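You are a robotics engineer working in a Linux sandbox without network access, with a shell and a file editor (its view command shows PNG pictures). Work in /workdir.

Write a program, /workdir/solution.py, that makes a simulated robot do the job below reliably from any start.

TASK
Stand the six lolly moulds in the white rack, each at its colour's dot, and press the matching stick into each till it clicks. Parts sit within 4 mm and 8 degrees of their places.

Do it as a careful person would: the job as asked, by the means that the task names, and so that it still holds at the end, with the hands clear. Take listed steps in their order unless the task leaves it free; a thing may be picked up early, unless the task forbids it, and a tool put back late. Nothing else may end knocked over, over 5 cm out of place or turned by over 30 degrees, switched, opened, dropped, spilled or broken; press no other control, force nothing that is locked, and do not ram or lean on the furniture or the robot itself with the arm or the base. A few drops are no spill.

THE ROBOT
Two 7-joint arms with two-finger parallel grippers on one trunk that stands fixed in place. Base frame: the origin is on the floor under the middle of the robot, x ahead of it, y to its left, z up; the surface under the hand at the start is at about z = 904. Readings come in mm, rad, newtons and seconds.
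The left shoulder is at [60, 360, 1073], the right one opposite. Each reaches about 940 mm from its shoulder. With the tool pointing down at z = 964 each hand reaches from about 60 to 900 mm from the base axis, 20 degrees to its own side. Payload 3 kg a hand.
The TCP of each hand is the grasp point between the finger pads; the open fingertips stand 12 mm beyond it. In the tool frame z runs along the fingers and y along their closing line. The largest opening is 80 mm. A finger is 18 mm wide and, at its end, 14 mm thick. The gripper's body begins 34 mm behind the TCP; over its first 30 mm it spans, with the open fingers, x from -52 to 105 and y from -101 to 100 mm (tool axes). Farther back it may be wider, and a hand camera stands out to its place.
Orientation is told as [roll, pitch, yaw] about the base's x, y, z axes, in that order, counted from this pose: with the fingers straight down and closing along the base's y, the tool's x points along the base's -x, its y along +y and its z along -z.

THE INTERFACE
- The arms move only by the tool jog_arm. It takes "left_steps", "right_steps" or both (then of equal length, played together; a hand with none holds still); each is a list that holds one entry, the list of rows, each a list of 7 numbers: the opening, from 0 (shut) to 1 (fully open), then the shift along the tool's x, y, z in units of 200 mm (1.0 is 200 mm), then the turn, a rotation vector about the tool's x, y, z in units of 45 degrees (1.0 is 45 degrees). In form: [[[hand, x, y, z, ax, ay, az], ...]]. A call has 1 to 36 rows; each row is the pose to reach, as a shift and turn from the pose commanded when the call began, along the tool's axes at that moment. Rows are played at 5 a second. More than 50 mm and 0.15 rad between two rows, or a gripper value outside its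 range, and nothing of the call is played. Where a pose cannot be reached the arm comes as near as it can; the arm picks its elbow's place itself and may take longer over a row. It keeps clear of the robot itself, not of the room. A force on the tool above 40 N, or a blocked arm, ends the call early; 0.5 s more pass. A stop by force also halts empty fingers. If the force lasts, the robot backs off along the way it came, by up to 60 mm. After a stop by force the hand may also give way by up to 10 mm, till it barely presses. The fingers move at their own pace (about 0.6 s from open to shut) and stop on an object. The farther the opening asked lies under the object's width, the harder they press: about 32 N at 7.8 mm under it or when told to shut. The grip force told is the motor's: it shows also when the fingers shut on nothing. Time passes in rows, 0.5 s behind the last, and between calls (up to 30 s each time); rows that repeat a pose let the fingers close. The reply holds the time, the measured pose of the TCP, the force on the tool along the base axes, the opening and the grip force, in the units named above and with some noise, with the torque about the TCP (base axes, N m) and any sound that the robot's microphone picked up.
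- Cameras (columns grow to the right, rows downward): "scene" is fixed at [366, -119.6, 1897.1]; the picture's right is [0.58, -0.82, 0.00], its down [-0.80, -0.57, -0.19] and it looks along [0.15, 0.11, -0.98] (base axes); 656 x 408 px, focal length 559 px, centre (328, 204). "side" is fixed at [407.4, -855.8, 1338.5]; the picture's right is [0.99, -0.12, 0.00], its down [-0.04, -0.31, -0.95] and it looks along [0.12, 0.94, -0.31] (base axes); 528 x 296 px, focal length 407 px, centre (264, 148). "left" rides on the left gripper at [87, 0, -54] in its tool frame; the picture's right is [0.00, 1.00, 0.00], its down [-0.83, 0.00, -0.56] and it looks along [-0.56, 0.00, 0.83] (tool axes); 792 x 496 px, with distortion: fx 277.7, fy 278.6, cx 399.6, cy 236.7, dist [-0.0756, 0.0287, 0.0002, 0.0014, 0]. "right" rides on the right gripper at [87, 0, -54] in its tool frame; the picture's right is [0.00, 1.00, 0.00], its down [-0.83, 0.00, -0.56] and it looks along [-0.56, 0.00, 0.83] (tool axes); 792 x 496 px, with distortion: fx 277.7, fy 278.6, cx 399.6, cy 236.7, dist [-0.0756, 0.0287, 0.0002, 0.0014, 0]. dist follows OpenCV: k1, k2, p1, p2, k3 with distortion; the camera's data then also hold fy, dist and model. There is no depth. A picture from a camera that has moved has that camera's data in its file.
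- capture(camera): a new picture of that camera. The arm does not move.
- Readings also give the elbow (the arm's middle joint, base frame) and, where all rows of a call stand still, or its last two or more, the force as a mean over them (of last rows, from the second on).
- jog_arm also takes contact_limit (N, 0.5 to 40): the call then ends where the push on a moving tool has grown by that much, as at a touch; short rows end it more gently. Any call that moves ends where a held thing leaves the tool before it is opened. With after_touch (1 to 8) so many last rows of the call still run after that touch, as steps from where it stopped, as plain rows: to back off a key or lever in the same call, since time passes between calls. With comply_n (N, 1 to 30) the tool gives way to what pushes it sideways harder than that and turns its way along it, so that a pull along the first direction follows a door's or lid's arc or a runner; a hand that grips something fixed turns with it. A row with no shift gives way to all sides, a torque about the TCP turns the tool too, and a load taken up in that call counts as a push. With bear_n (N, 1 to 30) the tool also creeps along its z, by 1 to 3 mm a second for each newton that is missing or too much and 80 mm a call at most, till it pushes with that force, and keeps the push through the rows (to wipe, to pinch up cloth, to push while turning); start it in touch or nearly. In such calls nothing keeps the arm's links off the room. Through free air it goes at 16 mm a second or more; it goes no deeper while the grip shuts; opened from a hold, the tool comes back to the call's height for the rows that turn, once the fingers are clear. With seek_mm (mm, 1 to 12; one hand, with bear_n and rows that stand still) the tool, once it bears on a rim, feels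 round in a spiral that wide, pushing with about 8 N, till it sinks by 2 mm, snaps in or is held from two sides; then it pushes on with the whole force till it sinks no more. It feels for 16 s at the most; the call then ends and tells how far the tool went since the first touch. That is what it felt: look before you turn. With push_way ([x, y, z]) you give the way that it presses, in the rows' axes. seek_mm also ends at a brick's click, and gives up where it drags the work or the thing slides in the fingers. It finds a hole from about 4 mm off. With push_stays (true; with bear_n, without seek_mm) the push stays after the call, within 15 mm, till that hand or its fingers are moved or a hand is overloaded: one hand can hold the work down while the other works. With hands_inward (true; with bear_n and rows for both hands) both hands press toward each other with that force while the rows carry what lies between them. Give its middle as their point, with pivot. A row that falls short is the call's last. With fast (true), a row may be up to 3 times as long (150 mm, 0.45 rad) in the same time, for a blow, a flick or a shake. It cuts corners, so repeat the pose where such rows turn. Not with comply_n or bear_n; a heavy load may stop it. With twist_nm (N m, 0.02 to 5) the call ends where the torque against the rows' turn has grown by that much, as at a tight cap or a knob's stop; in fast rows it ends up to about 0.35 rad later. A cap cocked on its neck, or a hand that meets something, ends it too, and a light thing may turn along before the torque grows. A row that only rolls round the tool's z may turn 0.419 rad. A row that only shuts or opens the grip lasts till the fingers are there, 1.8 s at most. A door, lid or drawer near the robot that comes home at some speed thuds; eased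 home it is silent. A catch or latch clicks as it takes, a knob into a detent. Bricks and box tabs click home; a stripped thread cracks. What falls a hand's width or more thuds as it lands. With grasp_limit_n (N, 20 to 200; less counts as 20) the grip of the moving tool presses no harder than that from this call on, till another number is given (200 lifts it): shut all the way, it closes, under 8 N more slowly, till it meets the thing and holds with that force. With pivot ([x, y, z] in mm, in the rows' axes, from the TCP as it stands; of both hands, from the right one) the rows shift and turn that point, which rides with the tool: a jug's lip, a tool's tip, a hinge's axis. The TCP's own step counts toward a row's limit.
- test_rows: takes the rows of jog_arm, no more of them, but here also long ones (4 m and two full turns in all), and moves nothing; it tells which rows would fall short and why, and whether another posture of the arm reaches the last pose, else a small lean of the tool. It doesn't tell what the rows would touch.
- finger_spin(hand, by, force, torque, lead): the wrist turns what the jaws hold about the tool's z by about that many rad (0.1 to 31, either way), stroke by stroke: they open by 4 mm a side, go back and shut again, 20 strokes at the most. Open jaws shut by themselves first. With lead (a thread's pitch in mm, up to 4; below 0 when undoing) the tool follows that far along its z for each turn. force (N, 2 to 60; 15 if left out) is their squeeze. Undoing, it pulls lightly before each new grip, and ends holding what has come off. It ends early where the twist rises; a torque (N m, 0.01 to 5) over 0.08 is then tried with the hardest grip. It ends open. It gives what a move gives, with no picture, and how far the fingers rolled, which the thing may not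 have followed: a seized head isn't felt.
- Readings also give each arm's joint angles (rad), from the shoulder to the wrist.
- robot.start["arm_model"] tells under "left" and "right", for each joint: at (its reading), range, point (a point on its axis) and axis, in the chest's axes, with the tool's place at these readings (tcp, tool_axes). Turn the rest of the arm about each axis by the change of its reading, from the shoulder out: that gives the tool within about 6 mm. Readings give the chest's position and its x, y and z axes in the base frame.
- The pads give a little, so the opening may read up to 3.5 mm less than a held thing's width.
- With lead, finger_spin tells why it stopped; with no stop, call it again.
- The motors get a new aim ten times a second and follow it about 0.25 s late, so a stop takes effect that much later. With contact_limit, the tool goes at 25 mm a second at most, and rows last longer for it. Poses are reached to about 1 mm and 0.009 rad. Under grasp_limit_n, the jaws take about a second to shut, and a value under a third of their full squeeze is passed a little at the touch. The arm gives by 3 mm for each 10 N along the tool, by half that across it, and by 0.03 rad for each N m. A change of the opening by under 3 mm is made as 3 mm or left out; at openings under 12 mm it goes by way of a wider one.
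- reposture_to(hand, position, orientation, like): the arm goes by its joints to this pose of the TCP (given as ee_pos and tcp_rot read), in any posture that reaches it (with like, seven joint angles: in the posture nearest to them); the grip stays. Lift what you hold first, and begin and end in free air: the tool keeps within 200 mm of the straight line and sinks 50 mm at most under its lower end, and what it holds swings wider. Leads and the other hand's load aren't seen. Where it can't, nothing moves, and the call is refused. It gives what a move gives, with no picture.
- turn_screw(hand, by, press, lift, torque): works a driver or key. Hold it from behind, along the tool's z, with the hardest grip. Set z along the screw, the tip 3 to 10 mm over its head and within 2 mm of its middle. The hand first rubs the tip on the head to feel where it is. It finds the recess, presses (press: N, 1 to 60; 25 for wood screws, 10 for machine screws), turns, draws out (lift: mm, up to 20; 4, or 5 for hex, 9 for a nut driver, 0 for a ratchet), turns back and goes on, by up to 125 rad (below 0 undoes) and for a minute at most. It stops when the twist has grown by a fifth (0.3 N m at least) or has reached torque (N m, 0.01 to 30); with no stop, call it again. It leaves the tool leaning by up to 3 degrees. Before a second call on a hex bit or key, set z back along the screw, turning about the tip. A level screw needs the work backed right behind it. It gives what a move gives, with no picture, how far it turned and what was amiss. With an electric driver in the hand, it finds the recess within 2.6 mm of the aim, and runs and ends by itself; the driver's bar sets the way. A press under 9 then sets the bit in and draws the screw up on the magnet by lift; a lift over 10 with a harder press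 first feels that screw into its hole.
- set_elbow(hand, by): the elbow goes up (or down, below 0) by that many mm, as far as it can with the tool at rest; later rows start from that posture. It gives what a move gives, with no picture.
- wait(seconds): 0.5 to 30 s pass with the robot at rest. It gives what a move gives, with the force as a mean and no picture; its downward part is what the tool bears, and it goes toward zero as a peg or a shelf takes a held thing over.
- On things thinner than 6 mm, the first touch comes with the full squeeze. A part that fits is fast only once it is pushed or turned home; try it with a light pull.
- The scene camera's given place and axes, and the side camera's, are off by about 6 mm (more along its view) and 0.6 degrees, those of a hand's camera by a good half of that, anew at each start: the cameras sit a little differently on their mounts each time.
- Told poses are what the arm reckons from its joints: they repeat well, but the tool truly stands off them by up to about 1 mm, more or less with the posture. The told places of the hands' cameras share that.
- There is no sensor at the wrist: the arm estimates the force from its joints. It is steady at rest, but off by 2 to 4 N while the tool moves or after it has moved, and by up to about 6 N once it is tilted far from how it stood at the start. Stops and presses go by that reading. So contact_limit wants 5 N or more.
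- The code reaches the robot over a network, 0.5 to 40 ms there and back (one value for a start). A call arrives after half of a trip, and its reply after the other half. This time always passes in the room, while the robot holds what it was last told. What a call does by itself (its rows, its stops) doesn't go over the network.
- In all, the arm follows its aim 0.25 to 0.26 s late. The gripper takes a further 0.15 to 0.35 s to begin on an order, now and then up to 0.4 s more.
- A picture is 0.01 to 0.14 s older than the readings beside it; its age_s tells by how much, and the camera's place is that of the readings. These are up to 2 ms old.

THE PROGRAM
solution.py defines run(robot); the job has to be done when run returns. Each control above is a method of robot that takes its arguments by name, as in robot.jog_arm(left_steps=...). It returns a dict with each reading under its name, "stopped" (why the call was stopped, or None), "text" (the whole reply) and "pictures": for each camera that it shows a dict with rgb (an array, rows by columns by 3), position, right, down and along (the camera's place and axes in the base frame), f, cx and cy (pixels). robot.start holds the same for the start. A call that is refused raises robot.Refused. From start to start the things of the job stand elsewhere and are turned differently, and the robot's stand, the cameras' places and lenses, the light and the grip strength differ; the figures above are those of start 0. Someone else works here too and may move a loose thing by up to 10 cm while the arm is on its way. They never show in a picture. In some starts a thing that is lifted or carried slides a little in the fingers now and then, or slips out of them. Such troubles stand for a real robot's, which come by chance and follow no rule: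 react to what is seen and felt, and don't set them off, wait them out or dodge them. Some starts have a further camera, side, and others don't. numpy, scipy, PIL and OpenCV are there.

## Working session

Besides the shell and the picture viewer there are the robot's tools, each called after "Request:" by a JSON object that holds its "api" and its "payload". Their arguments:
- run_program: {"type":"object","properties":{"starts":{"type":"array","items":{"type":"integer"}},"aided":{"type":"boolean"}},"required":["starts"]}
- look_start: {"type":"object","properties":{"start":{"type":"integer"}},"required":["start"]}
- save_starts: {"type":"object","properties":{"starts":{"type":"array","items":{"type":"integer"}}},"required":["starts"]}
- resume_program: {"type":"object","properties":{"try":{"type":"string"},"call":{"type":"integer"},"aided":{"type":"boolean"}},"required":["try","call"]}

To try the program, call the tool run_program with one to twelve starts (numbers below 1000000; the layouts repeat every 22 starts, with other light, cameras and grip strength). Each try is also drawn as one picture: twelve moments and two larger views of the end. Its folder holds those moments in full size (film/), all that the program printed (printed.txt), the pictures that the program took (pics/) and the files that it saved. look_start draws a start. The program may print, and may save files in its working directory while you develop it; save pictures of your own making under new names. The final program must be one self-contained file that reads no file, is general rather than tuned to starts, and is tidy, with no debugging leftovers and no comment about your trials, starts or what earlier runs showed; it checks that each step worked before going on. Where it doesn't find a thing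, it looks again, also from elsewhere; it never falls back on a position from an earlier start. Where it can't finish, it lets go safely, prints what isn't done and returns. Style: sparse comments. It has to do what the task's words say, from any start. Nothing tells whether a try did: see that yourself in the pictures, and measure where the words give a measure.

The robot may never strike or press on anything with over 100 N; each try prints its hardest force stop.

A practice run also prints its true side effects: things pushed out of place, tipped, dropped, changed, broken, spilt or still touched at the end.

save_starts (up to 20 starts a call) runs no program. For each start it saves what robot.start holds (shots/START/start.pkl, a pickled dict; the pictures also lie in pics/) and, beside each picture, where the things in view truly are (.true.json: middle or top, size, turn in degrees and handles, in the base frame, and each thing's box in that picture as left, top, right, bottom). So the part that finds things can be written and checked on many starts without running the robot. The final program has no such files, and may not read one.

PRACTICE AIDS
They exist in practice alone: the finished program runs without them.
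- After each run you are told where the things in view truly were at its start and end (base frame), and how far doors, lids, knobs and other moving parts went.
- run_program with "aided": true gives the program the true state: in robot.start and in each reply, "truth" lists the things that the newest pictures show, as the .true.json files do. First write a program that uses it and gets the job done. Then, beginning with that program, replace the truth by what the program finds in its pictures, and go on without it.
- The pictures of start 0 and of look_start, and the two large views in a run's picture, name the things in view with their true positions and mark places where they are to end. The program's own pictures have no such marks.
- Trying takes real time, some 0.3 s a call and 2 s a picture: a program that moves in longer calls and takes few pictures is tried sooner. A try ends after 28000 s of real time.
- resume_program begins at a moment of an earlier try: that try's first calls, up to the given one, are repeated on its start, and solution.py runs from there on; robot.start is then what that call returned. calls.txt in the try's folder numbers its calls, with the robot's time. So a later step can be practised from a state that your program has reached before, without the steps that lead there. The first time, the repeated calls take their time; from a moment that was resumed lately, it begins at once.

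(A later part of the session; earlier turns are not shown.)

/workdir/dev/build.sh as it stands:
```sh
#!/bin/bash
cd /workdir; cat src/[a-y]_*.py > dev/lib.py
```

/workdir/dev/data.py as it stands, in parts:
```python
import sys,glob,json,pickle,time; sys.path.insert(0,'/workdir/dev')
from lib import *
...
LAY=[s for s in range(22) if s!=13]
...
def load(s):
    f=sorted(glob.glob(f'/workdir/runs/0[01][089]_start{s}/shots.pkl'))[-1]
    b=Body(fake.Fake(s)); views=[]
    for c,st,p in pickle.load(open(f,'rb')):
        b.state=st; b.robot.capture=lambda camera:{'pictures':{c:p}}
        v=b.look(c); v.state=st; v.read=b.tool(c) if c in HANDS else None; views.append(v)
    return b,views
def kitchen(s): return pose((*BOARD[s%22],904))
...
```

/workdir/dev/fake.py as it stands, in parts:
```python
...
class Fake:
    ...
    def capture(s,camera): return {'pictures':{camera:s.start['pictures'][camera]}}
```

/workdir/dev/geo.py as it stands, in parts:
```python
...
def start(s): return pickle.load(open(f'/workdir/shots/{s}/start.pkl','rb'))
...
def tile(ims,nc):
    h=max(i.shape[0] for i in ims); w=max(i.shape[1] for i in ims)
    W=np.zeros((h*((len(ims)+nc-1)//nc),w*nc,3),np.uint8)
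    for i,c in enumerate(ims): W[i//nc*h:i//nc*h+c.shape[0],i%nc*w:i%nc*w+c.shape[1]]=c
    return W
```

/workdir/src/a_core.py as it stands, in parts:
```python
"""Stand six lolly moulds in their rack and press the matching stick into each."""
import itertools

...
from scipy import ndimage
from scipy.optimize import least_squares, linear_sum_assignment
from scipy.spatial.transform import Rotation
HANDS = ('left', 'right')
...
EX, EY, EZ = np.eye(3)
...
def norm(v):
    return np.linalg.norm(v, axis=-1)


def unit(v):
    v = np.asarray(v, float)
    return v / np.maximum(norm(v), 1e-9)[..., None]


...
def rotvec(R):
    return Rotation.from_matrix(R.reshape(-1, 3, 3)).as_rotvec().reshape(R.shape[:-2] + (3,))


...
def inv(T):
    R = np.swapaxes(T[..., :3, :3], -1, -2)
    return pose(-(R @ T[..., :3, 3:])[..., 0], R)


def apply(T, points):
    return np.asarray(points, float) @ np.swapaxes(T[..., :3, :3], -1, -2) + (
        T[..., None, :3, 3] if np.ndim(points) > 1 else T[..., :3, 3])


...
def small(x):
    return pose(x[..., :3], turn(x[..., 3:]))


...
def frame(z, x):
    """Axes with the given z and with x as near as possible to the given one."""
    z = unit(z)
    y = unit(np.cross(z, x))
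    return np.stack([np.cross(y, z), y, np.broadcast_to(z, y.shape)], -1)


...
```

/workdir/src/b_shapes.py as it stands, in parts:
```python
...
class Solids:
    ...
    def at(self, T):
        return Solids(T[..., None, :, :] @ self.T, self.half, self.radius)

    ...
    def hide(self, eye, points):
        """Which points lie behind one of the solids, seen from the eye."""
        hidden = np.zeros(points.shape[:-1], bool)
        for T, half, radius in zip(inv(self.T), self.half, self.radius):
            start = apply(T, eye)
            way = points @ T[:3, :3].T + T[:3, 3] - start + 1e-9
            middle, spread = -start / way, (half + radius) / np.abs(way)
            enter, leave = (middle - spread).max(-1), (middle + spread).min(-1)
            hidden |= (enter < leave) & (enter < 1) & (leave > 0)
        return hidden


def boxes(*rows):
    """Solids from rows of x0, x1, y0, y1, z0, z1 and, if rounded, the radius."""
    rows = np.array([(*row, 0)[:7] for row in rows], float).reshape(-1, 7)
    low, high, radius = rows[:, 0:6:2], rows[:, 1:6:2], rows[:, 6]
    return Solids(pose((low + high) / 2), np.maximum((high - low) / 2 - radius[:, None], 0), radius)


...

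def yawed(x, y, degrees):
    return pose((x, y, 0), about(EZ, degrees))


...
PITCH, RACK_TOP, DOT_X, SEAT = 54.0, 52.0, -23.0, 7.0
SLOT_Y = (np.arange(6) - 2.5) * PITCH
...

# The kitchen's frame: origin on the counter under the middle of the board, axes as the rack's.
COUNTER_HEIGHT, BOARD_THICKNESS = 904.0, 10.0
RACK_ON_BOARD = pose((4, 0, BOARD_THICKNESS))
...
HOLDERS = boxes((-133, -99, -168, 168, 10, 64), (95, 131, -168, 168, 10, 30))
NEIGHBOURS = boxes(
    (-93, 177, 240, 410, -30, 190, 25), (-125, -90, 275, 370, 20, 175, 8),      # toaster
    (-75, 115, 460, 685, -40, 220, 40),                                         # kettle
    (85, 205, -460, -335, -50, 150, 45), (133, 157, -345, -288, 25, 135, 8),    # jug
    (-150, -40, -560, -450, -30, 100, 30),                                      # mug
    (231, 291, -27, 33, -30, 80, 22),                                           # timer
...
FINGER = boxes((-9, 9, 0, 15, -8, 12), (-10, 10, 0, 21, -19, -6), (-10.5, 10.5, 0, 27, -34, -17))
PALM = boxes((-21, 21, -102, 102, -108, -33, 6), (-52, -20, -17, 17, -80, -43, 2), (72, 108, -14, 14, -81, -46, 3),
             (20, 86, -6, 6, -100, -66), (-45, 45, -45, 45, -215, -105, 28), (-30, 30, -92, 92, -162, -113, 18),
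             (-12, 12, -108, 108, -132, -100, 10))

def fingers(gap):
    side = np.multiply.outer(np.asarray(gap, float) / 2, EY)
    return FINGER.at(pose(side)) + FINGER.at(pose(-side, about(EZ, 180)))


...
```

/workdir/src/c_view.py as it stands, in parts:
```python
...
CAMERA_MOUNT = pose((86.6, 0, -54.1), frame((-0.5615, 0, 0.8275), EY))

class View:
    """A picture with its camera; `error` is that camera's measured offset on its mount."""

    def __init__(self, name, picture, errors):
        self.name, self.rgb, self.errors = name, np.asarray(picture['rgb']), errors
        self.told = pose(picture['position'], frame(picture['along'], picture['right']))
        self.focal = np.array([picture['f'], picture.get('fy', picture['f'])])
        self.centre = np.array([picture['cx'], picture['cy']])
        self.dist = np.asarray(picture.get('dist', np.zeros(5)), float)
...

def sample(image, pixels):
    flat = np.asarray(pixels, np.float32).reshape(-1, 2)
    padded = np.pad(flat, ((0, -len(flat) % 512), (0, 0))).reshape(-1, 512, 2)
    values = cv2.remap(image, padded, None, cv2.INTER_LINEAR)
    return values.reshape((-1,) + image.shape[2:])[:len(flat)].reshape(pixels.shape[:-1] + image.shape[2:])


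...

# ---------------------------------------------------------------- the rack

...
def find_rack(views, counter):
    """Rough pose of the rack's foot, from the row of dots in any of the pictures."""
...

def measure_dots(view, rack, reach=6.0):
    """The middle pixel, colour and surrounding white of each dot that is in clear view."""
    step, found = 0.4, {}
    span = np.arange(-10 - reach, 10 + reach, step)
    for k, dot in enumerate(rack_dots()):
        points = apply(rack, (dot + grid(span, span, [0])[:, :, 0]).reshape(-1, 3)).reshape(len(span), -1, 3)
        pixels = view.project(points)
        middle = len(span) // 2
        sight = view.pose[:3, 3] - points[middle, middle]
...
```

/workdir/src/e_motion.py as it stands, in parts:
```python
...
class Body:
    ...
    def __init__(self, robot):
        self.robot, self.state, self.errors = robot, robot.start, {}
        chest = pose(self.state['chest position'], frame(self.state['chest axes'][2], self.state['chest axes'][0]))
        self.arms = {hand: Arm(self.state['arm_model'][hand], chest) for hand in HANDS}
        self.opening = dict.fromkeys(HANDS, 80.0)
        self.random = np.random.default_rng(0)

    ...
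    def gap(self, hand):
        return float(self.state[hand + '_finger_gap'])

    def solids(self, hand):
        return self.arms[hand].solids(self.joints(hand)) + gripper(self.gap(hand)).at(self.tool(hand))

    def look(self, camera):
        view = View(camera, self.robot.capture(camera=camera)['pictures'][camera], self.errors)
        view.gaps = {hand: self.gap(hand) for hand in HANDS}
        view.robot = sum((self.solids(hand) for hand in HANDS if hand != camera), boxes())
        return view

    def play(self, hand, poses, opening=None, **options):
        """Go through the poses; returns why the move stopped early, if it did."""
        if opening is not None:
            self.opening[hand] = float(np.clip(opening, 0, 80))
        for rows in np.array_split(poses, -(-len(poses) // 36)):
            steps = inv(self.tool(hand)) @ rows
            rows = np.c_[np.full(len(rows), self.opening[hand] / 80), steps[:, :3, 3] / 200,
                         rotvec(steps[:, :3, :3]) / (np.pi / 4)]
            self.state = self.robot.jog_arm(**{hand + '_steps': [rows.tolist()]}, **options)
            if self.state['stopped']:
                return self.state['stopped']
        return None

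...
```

View /workdir/v/a.png

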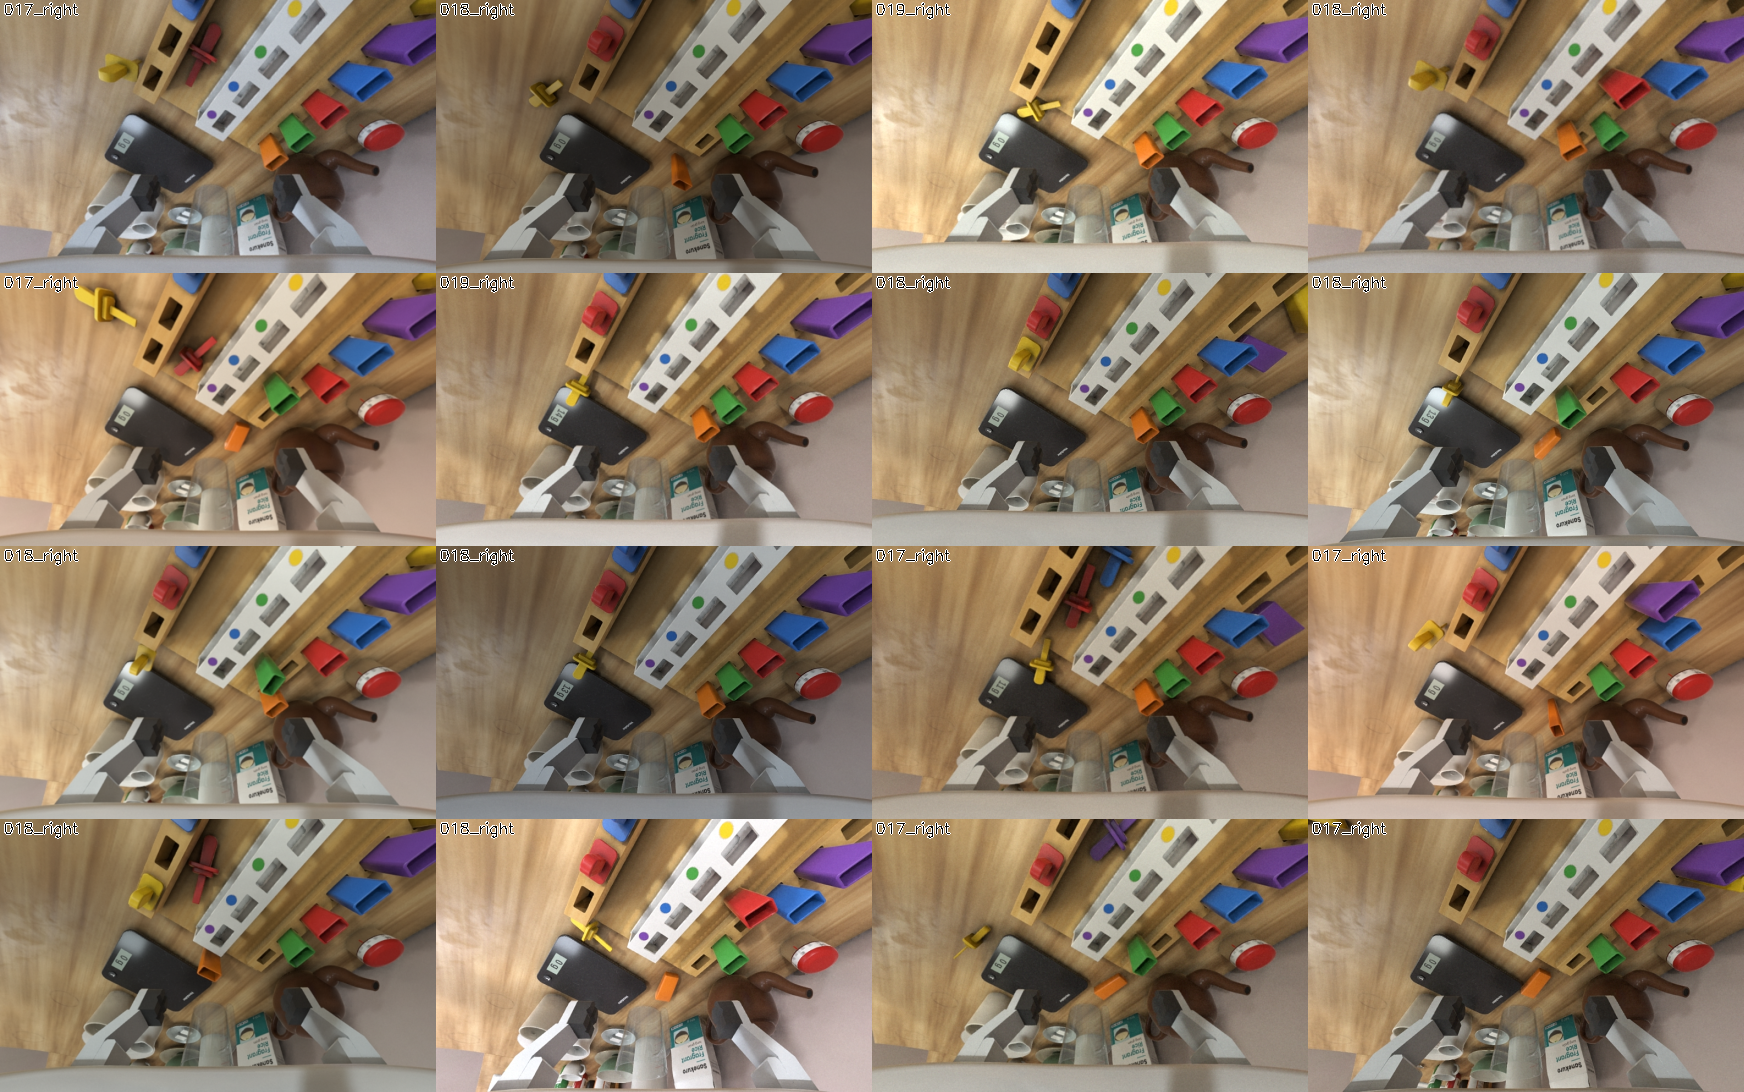

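```bash
cd /workdir; cat > /tmp/t3.py <<'E'
import sys; sys.path.insert(0,'/workdir/dev')
from data import *
b,V=load(10)
def crop(im,x0,y0,w,h,k): return cv2.resize(im[y0:y0+h,x0:x0+w,::-1],None,fx=k,fy=k,interpolation=cv2.INTER_CUBIC)
ims=[crop(V[6].rgb,215,305,120,100,4),crop(V[1].rgb,480,305,120,100,4)]
sh=pickle.load(open('runs/005_start10/shots.pkl','rb'))
print(len(sh))
for i in range(6,20):
    im=cv2.resize(sh[i][2]['rgb'][...,::-1],None,fx=.6,fy=.6,interpolation=cv2.INTER_AREA); cv2.putText(im,str(i),(5,20),0,.7,(255,255,255),2); ims.append(im)
cv2.imwrite('v/a.png',tile(ims[:2]+ims[2:],4))
E
python3 /tmp/t3.py
```

```text
24
```

View /workdir/v/a.png

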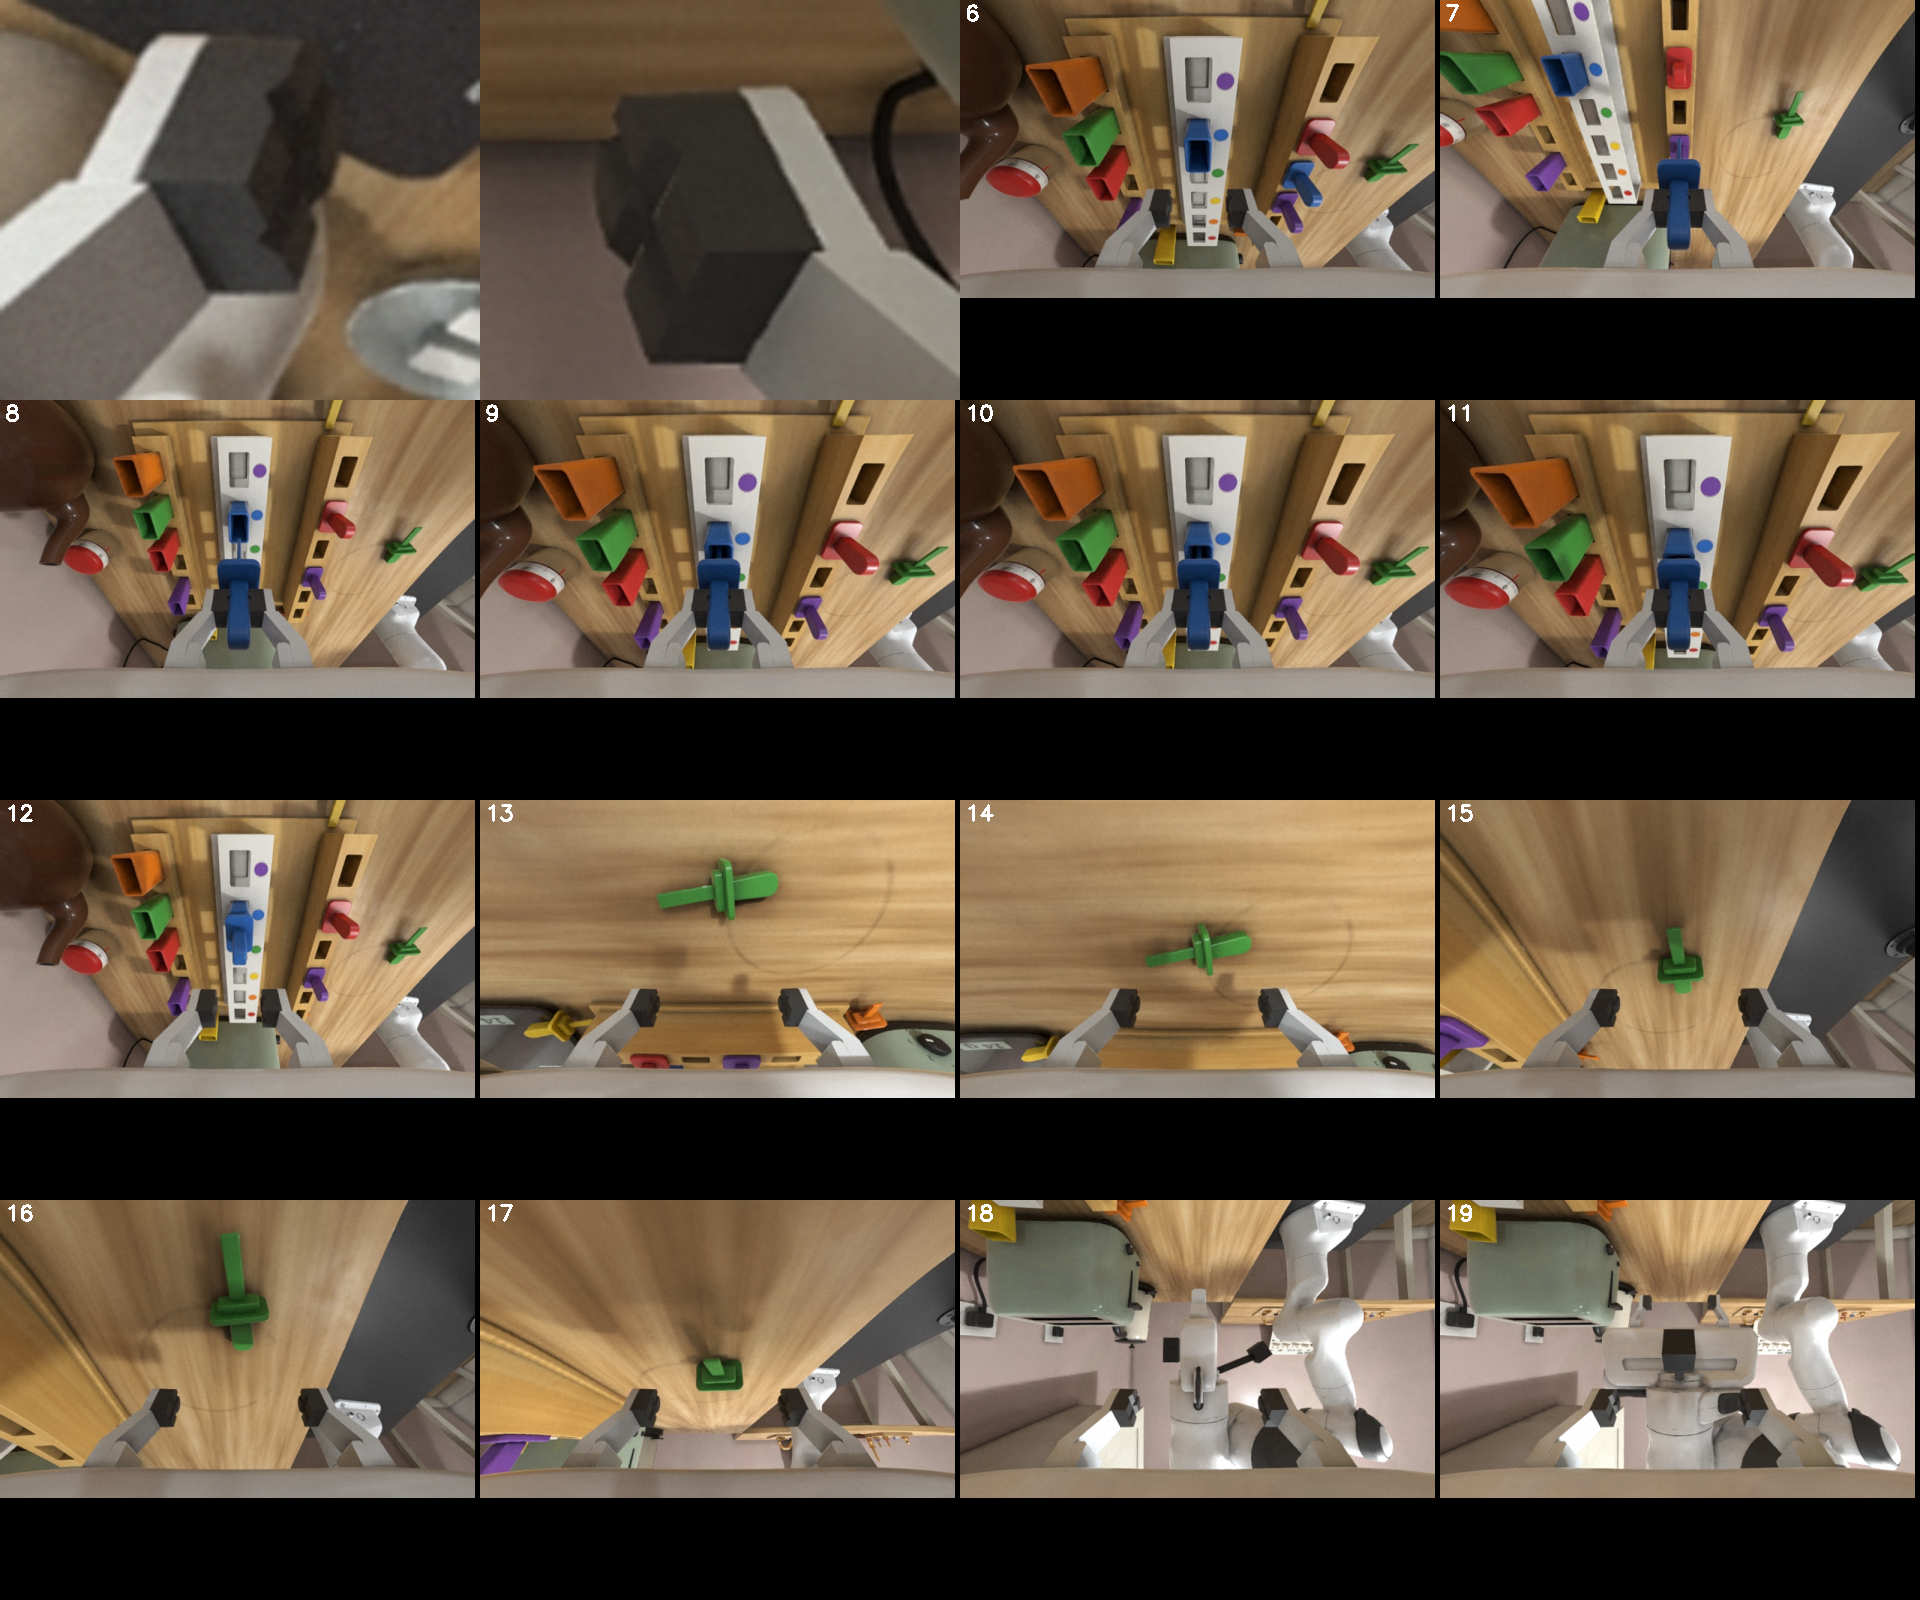

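```bash
cd /workdir; python3 - <<'E'
p='src/c_view.py'; s=open(p).read()
a=s.index('class View:'); b=s.index('def sample(')
s=s[:a]+'''HUES = np.array([1, 26, 49, 117, 216, 269])
HUE_RANGE = np.array([(-12, 10), (-9, 6), (-7, 14), (-32, 28), (-20, 20), (-22, 40)])
LEAST_SATURATION = np.array([0.42, 0.68, 0.5, 0.36, 0.36, 0.28])


class Mount:
    """What has been measured of a camera: its offset from the told place, and its white."""

    def __init__(self):
        self.offset, self.white = np.eye(4), np.ones(3)


class View:
    """A picture with its camera, and the parts of the robot that may hide things in it."""

    def __init__(self, name, picture, mount, robot, gap=0.0):
        self.name, self.rgb, self.mount, self.gap = name, np.asarray(picture['rgb']), mount, gap
        self.told = pose(picture['position'], frame(picture['along'], picture['right']))
        self.focal = np.array([picture['f'], picture.get('fy', picture['f'])])
        self.centre = np.array([picture['cx'], picture['cy']])
        self.dist = np.asarray(picture.get('dist', np.zeros(5)), float)
        self.size = np.array(self.rgb.shape[1::-1])
        self.tool = self.told @ inv(CAMERA_MOUNT)
        self.robot = robot + (fingers(gap) + HAND).at(self.tool) if name in HANDS else robot

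    @property
    def pose(self):
        return self.told @ self.mount.offset

    def local(self, points):
        T = self.pose
        return (np.asarray(points, float) - T[:3, 3]) @ T[:3, :3]

    def project(self, points):
        local = self.local(points)
        depth = np.maximum(local[..., 2], 1e-3)
        x, y = local[..., 0] / depth, local[..., 1] / depth
        k1, k2, p1, p2, k3 = self.dist
        r = np.minimum(x * x + y * y, 5.0)
        g = 1 + r * (k1 + r * (k2 + r * k3))
        return np.stack([x * g + 2 * p1 * x * y + p2 * (r + 2 * x * x),
                         y * g + 2 * p2 * x * y + p1 * (r + 2 * y * y)], -1) * self.focal + self.centre

    def inside(self, pixels, border=0):
        return ((pixels >= border) & (pixels <= self.size - 1 - border)).all(-1)

    def shows(self, points, solids):
        return self.inside(self.project(points), 4) & ~(self.robot + solids).hide(self.pose[:3, 3], points)

    def hsv(self, rgb=None):
        rgb = cv2.GaussianBlur(self.rgb.astype(np.float32), (0, 0), 0.7) if rgb is None else rgb
        return np.moveaxis(cv2.cvtColor((rgb / self.mount.white).astype(np.float32), cv2.COLOR_RGB2HSV), -1, 0)

    @functools.cached_property
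    def tints(self):
        """For each of the six colours, how surely each pixel has it."""
        hue, saturation, value = self.hsv()
        maps = []
        for middle, (below, above), least in zip(HUES, HUE_RANGE, LEAST_SATURATION):
            off = (hue - middle + 180) % 360 - 180
            margin = np.minimum(np.minimum(off - below, above - off) / 6, (saturation - least) / 0.16)
            maps.append(np.clip(np.minimum(margin, (value - 14) / 16) + 0.5, 0, 1).astype(np.float32))
        return maps


'''+s[b:s.index('def measure_dots')]
s=s.replace("EY))\n\n\nHUES","EY))\nHUES")
i=s.index('# ---------------------------------------------------------------- the rack')
s=s[:i]+'''def outline(view, pieces, T, spacing=5.0):
    """Points on the silhouette of a thing made of convex pieces, and its outward normals in the picture."""
    hulls = []
    for piece in pieces:
        corners = apply(T, piece)
        local = view.local(corners)
        if local[:, 2].min() > 15:
            flat = (local[:, :2] / local[:, 2:] * view.focal).astype(np.float32)
            order = cv2.convexHull(flat, returnPoints=False)[:, 0]
            order = np.r_[order, order[0]]
            sides = np.diff(flat[order], axis=0)
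            hulls.append((corners[order], flat[order], unit(sides[:, ::-1] * (1, -1)), norm(sides)))
    points, normals = [np.zeros((0, 3))], [np.zeros((0, 2))]
    for k, (corners, flat, outward, lengths) in enumerate(hulls):
        along = np.r_[0, np.cumsum(lengths)]
        marks = np.arange(spacing / 2, along[-1], max(spacing, along[-1] / 150))
        side = np.searchsorted(along, marks) - 1
        share = ((marks - along[side]) / lengths[side])[:, None]
        beside = flat[side] + share * (flat[side + 1] - flat[side]) + 2 * outward[side]
        free = np.ones(len(side), bool)
        for _, other, other_outward, _ in hulls[:k] + hulls[k + 1:]:
            free &= (beside @ other_outward.T > (other[:-1] * other_outward).sum(1)).any(1)
        points.append((corners[side] + share * (corners[side + 1] - corners[side]))[free])
        normals.append(outward[side][free])
    return np.vstack(points), np.vstack(normals)


def find_edges(view, pixels, normals, belongs, reach):
    """How far out (px) along each normal the map `belongs` falls off, and how clearly."""
    def line(image, steps):
        return sample(image, pixels[:, None] + steps[..., None] * normals[:, None]).astype(np.float32)

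    steps = np.arange(-np.ceil(reach) - 3, np.ceil(reach) + 4)
    fall = ndimage.correlate1d(line(belongs, steps), [0.2, 0.4, 0.4, 0, -0.4, -0.4, -0.2], axis=1)[:, 3:-3]
    best = (fall * (1 - 0.5 * np.abs(steps[3:-3]) / reach)).argmax(1)
    rough = steps[3:-3][best]
    colours = line(view.rgb, rough[:, None] + np.arange(-2.75, 3, 0.5))
    change = colours[:, :2].mean(1) - colours[:, -2:].mean(1)
    share = ((colours - colours[:, -2:].mean(1)[:, None]) @ change[..., None])[..., 0] / (norm(change) ** 2 + 1)[:, None]
    offsets = rough - 3 + np.clip((share - 0.15) / 0.7, 0, 1).sum(1) / 2
    clear = np.clip(fall[np.arange(len(best)), best] * 2.5 - 0.4, 0, 1)
    return offsets, clear * view.inside(pixels + offsets[:, None] * normals, 3)


class Edges:
    """The edges found in a picture near the expected outline of a thing."""

    def __init__(self, view, points, normals, belongs, reach):
        self.view, self.points = view, points
        pixels = view.project(points)
        self.offsets, self.weights = find_edges(view, pixels, normals, belongs, reach)
        self.slopes = ((view.project(points[:, None] + 0.01 * np.eye(3)) - pixels[:, None]) * normals[:, None]).sum(-1) * 100

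    def by_motion(self, T):
        """How the outline shifts when the thing makes a small motion with the frame T."""
        slopes = self.slopes @ T[:3, :3]
        return np.c_[slopes, np.cross(apply(inv(T), self.points), slopes)]


def robust_step(rows, offsets, weights, x, spread, scale):
    """The step that explains most offsets, for unknowns now at x and expected within `spread` of zero."""
    step = np.zeros(len(x))
    for width in (4, 2, 1, 1):
        w = weights / (1 + ((offsets - rows @ step) / (scale * width)) ** 2) ** 2 / (2 * scale) ** 2
        step = np.linalg.solve(rows.T @ (rows * w[:, None]) + np.diag(spread ** -2.0),
                               rows.T @ (w * offsets) - x / spread ** 2)
    return step


'''+s[i:]+'''def rack_edges(view, rack, solids, reach):
    _, saturation, value = view.hsv()
    found = []
    for pieces, belongs in ((DOTS, np.minimum(saturation * 2.5, 1)),
                            (PLATE, np.clip(1 - saturation * 3, 0, 1) * np.minimum(value / 110, 1))):
        points, normals = outline(view, pieces, rack, 3 if pieces is DOTS else 8)
        shown = view.shows(points, solids)
        if shown.any():
            scale = view.focal[0] / np.median(norm(view.local(points[shown])))
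            found.append(Edges(view, points[shown], normals[shown], belongs, max(3, reach * scale)))
    return found


def pad_edges(view, reach):
    pieces = [PAD * (1, side, 1) + side * view.gap / 2 * EY for side in (1, -1)]
    points, normals = outline(view, pieces, view.tool, 4)
    outer = np.abs(apply(inv(view.tool), points)[:, 1]) > view.gap / 2 + 4
    dark = -np.log(view.rgb.max(-1).astype(np.float32) + 10)
    return Edges(view, points[outer], normals[outer], dark, max(3, 2.7 * reach))


def calibrate(views, rack, solids):
    """Fit the rack's pose together with the cameras' offsets on their mounts."""
    mounts = list({view.name: view.mount for view in views}.items())
    spread = np.r_[30, 30, 1, 0.001, 0.001, 0.1,
                   np.concatenate([np.repeat((3, 0.005) if name in HANDS else (7, 0.01), 3) for name, _ in mounts])]
    x = np.zeros(len(spread))
    for reach in (12, 12, 8, 5, 3, 2, 1, 1):
        rows, found = [], []
        for view in views:
            column = 6 + 6 * [name for name, _ in mounts].index(view.name)
            on_rack = rack_edges(view, rack @ small(x[:6]), solids, reach)
            for edges in on_rack + ([pad_edges(view, reach)] if view.name in HANDS else []):
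                block = np.zeros((len(edges.points), len(x)))
                block[:, :6] = edges.by_motion(rack) * (edges in on_rack)
                block[:, column:column + 6] = -edges.by_motion(view.pose)
                rows.append(block)
                found.append(edges)
        x += robust_step(np.vstack(rows), np.concatenate([e.offsets for e in found]),
                         np.concatenate([e.weights for e in found]), x, spread, 0.4 + reach / 4)
        for (_, mount), offset in zip(mounts, x[6:].reshape(-1, 6)):
            mount.offset = small(offset)
    calibrate.found = found
    return rack @ small(x[:6])
'''
open(p,'w').write(s)
p='src/a_core.py'; s=open(p).read()
s=s.replace("import itertools","import functools\nimport itertools").replace("least_squares, ","")
open(p,'w').write(s)
p='src/b_shapes.py'; s=open(p).read()
s=s.replace("(half + radius) / np.abs(way)","(half + 0.7 * radius) / np.abs(way)")
s=s.replace('''def yawed(''','''def prism(z0, z1, lower, upper, radius):
    """Corners of an upright piece whose ends are rounded rectangles of these sizes."""
    angles = np.radians(np.arange(4)[:, None] * 90 + np.linspace(0.01, 89.99, 4)).ravel()
    ring = np.c_[np.cos(angles), np.sin(angles)]
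    return np.vstack([np.c_[np.sign(ring) * (np.array(size) / 2 - radius) + ring * radius, np.full(16, z)]
                      for z, size in ((z0, lower), (z1, upper))])


def yawed(''')
s=s.replace('''
# The kitchen's frame''','''PLATE = [prism(RACK_TOP - 4, RACK_TOP, (56, 57), (56, 57), 0) + (-6, y, 0) for y in np.linspace(-139.5, 139.5, 6)]
DOTS = [prism(RACK_TOP, RACK_TOP + 0.1, (15, 15), (15, 15), 7.5) + (DOT_X, y, 0) for y in SLOT_Y]

# The kitchen's frame''')
s=s.replace('''PALM = boxes((-21, 21, -102, 102, -108, -33, 6), (-52, -20, -17, 17, -80, -43, 2), (72, 108, -14, 14, -81, -46, 3),
             (20, 86, -6, 6, -100, -66), (-45, 45, -45, 45, -215, -105, 28), (-30, 30, -92, 92, -162, -113, 18),
             (-12, 12, -108, 108, -132, -100, 10))''','''PAD = prism(-5.8, 9.1, (17.4, 9), (17.4, 9), 0) + 5.5 * EY
HAND = boxes((-21, 21, -102, 102, -108, -33, 6))
PALM = HAND + boxes((-52, -20, -17, 17, -80, -43, 2), (72, 108, -14, 14, -81, -46, 3), (20, 86, -6, 6, -100, -66),
                    (-45, 45, -45, 45, -215, -105, 28), (-30, 30, -92, 92, -162, -113, 18),
                    (-12, 12, -108, 108, -132, -100, 10))''')
open(p,'w').write(s)
p='src/e_motion.py'; s=open(p).read()
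s=s.replace("self.robot, self.state, self.errors = robot, robot.start, {}","self.robot, self.state = robot, robot.start\n        self.mounts = {name: Mount() for name in HANDS + ('scene', 'side')}")
a=s.index("    def look("); b=s.index("    def play(")
s=s[:a]+'''    def view(self, camera, picture):
        robot = sum((self.solids(hand) for hand in HANDS if hand != camera), boxes())
        return View(camera, picture, self.mounts[camera], robot, self.gap(camera) if camera in HANDS else 0)

    def look(self, camera):
        return self.view(camera, self.robot.capture(camera=camera)['pictures'][camera])

'''+s[b:]
open(p,'w').write(s)
E
bash dev/build.sh; cat > dev/t_cal.py <<'E'
import sys; sys.path.insert(0,'/workdir/dev')
from data import *
np.set_printoptions(linewidth=200,suppress=True,precision=1)
def draw(v,found,k=2):
    im=cv2.resize(v.rgb[...,::-1],None,fx=k,fy=k,interpolation=cv2.INTER_CUBIC)
    for e in found:
        if e.view is v:
            for p,o,w in zip(v.project(e.points),e.offsets,e.weights):
                cv2.circle(im,tuple(np.round((p+.5)*k-.5).astype(int)),1,(255,0,0) if w<.3 else (0,255,0) if abs(o)<.7 else (0,0,255) if o>0 else (0,255,255),-1)
    return im
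if __name__=='__main__':
  out={}
  for s in LAY:
    b,V=load(s); st=start(s); b.state=st; t=time.time()
    r0=find_rack([b.view(n,p) for n,p in st['pictures'].items()],904)
    R=calibrate(V,r0,(NEIGHBOURS+HOLDERS).at(r0@inv(RACK_ON_BOARD))); F=calibrate.found
    D=inv(kitchen(s)@RACK_ON_BOARD)@R
    o=np.concatenate([e.offsets[e.weights>.5] for e in F])
    f=lambda h:np.r_[b.mounts[h].offset[:3,3],1e3*rotvec(b.mounts[h].offset[:3,:3])]
    print(s,D[:3,3],round(rotvec(D[:3,:3])[2]*1000,1),'med %.2f n %d t %.1f'%(np.median(np.abs(o)),len(o),time.time()-t),f('left'),f('right'),f('scene'))
    out[s]=(R,{n:m.offset for n,m in b.mounts.items()})
    if s==10: cv2.imwrite('v/a.png',cv2.resize(tile([draw(V[i],F) for i in (0,1,4,6)],2),None,fx=.6,fy=.6,interpolation=cv2.INTER_AREA))
  pickle.dump(out,open('/tmp/cal.pkl','wb'))
E
python3 dev/t_cal.py
```

```text
0 [-0.7 -0.3  1.7] -3.2 med 0.26 n 1302 t 1.9 [2.4 0.2 4.1 5.9 3.5 1.9] [-1.7 -0.1 -5.9  3.1  1.4 10.8] [-1.2  2.8  3.1 -7.6 -2.2 -9.3]
1 [-0.3 -0.4  2.4] -2.4 med 0.36 n 1416 t 2.0 [ 2.5  3.7  0.2  1.5 -0.1 -8.3] [ 0.7 -2.4 -0.3 -2.5 -1.6  5.2] [ 0.1  3.9 -5.8 -6.6  0.1 -1.8]
2 [-0.7 -0.   2.5] -3.2 med 0.26 n 1335 t 2.0 [-1.6  4.  -6.6 -6.  -3.1  1.5] [ 2.3  0.  -2.6 -3.3  2.6  4. ] [-0.6  1.5  2.7 -2.8 -0.8  2. ]
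3 [-0.6 -0.8  1.6] -0.1 med 0.27 n 1292 t 2.0 [ 0.2 -1.4  2.5 -2.6  4.1 -6.2] [-3.7 -2.9 -0.1 -1.1  1.1 -1.4] [ 0.2  0.5 -1.8  0.   0.6 -6.4]
4 [0.3 0.  1.4] -0.8 med 0.24 n 1323 t 2.0 [-1.  -3.1 -2.2 -3.7  1.4  2.7] [  3.   -0.4 -10.1   0.6  -1.9  -1.1] [-1.   0.8 -1.7 -1.5 -1.8  3.9]
5 [-0.6 -0.4  1.5] -1.0 med 0.27 n 1442 t 2.0 [-1.6 -1.4 -4.7 -4.9  1.   4.8] [-2.8 -0.8  7.8  2.7  1.4 -1.7] [-2.4  2.8 -3.1 -4.7 -3.6  2.1]
6 [-0.1 -0.4  2. ] 3.3 med 0.23 n 1232 t 2.0 [ 0.5 -0.9 -5.3 -9.5 -4.4 -3.3] [ 1.5  1.7  1.3 -3.5  2.1 -0.3] [ 0.2 -3.9  0.2  9.1 -1.8 -6.7]
7 [-0.2  0.4  1.6] 0.7 med 0.47 n 1459 t 2.1 [ 3.6  1.3 -2.2 -8.5  6.  -1.3] [ -2.3   3.6  -3.4 -10.7   3.5   3.6] [ 0.9 -0.1  1.5  0.6  1.2 -1.6]
8 [-0.6  0.3  1.7] -1.6 med 0.27 n 1480 t 2.0 [-0.9  0.3 -4.2 -6.3 -0.4  4. ] [  1.8   2.9  -0.7 -10.2   0.2   7.1] [-2.6  1.9 -3.3 -3.1 -5.2  2.1]
9 [-0.  -1.   1.5] 4.7 med 0.34 n 1351 t 2.0 [  1.1  -0.6  -8.2  -1.9   4.9 -12.3] [ 0.1  0.1 -1.5 -3.9  1.7 -5.5] [ 2.5 -3.1 -1.8  7.4  4.8 -6.1]
10 [-0.3 -0.5  1.8] 5.3 med 0.31 n 1546 t 2.0 [-2.5 -2.9 -1.4  1.9  2.6  0.2] [ 0.7  0.1 -7.  -2.4 -0.   0.3] [ 2.1  0.1 -1.5  0.6  4.  -3.8]
11 [-0.2  0.1  2.2] 0.6 med 0.33 n 1535 t 2.0 [-1.2  0.8 -1.6 -0.7 -2.2  3. ] [-3.9  3.5 -7.9 -0.3  4.3 -0.1] [-0.7  2.  -2.5 -1.9 -0.7  4.3]
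12 [-0.2  0.2  1.5] -0.5 med 0.30 n 1415 t 2.0 [ 5.2 -1.7 -5.8 -7.1 -2.3  1.4] [2.6 2.8 4.1 1.1 5.7 4.8] [ 1.   1.2 -6.5 -0.   3.4  1.8]
14 [-1.   0.1  0.4] 0.5 med 0.58 n 1339 t 2.1 [ 1.3  3.2 -5.2 -8.7  2.1 -1.2] [-2.1  3.6  2.2  2.1 -1.5 -4.5] [ 1.9  3.9 -4.1 -6.1  4.1 -3.8]
15 [-0.5  0.2  1.9] -1.2 med 0.26 n 1625 t 2.0 [ 2.4 -0.3  0.  -2.2 -1.9  1.6] [-1.3  1.2 -5.4 -2.2 -5.  -0.4] [ 1.8  0.6 -2.7 -0.7  4.4 -4.5]
16 [-0.3 -0.9  1.3] 1.6 med 0.30 n 1442 t 1.9 [-1.4 -0.6  7.  -3.9 -0.5 -1.8] [ 0.2  2.5 -4.4 -3.6  2.2  2. ] [-0.1  2.9 -6.4 -4.9  0.6 -1.9]
17 [-0.5  0.1  1.5] -0.2 med 0.42 n 1351 t 1.9 [ 5.9  0.7 -5.5 -1.6 -2.1 -0.9] [ 0.6  0.7 -4.1  0.8 -4.8 -8.9] [-2.1 -0.1  4.4 -0.3 -5.   2.7]
18 [-0.3 -0.2  1.5] 0.9 med 0.39 n 1513 t 2.0 [-0.5 -2.7 -6.8  2.3  6.8  4.4] [ -2.8   2.7  -1.3 -16.1   1.3   8.2] [-2.3  0.7 -1.  -1.  -5.1 -3.2]
19 [-0.2 -0.6  1.6] 3.1 med 0.31 n 1617 t 2.1 [ 1.   1.7 -5.3 -5.4  2.6  0. ] [ 0.5 -4.3 -0.4 -4.1  2.5 -1.4] [ 4.6 -0.3 -5.1  3.5  9.4 -5.9]
20 [-0.5 -0.2  2. ] 0.1 med 0.35 n 1393 t 2.0 [ 2.4  1.3 -7.5 -2.4  6.  -0.4] [-3.4  1.9 -5.4 -3.5 -5.9 -3.7] [ 0.6 -0.2 -0.7  0.5  1.1  1.3]
21 [-0.3 -0.1  1.4] -1.9 med 0.30 n 1396 t 2.0 [-2.4 -3.  -0.  -1.4  2.9 -4. ] [ 1.7  0.6  4.3 -2.1  4.3  1.5] [-0.7  0.4  1.  -1.4 -1.9  0.4]
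```

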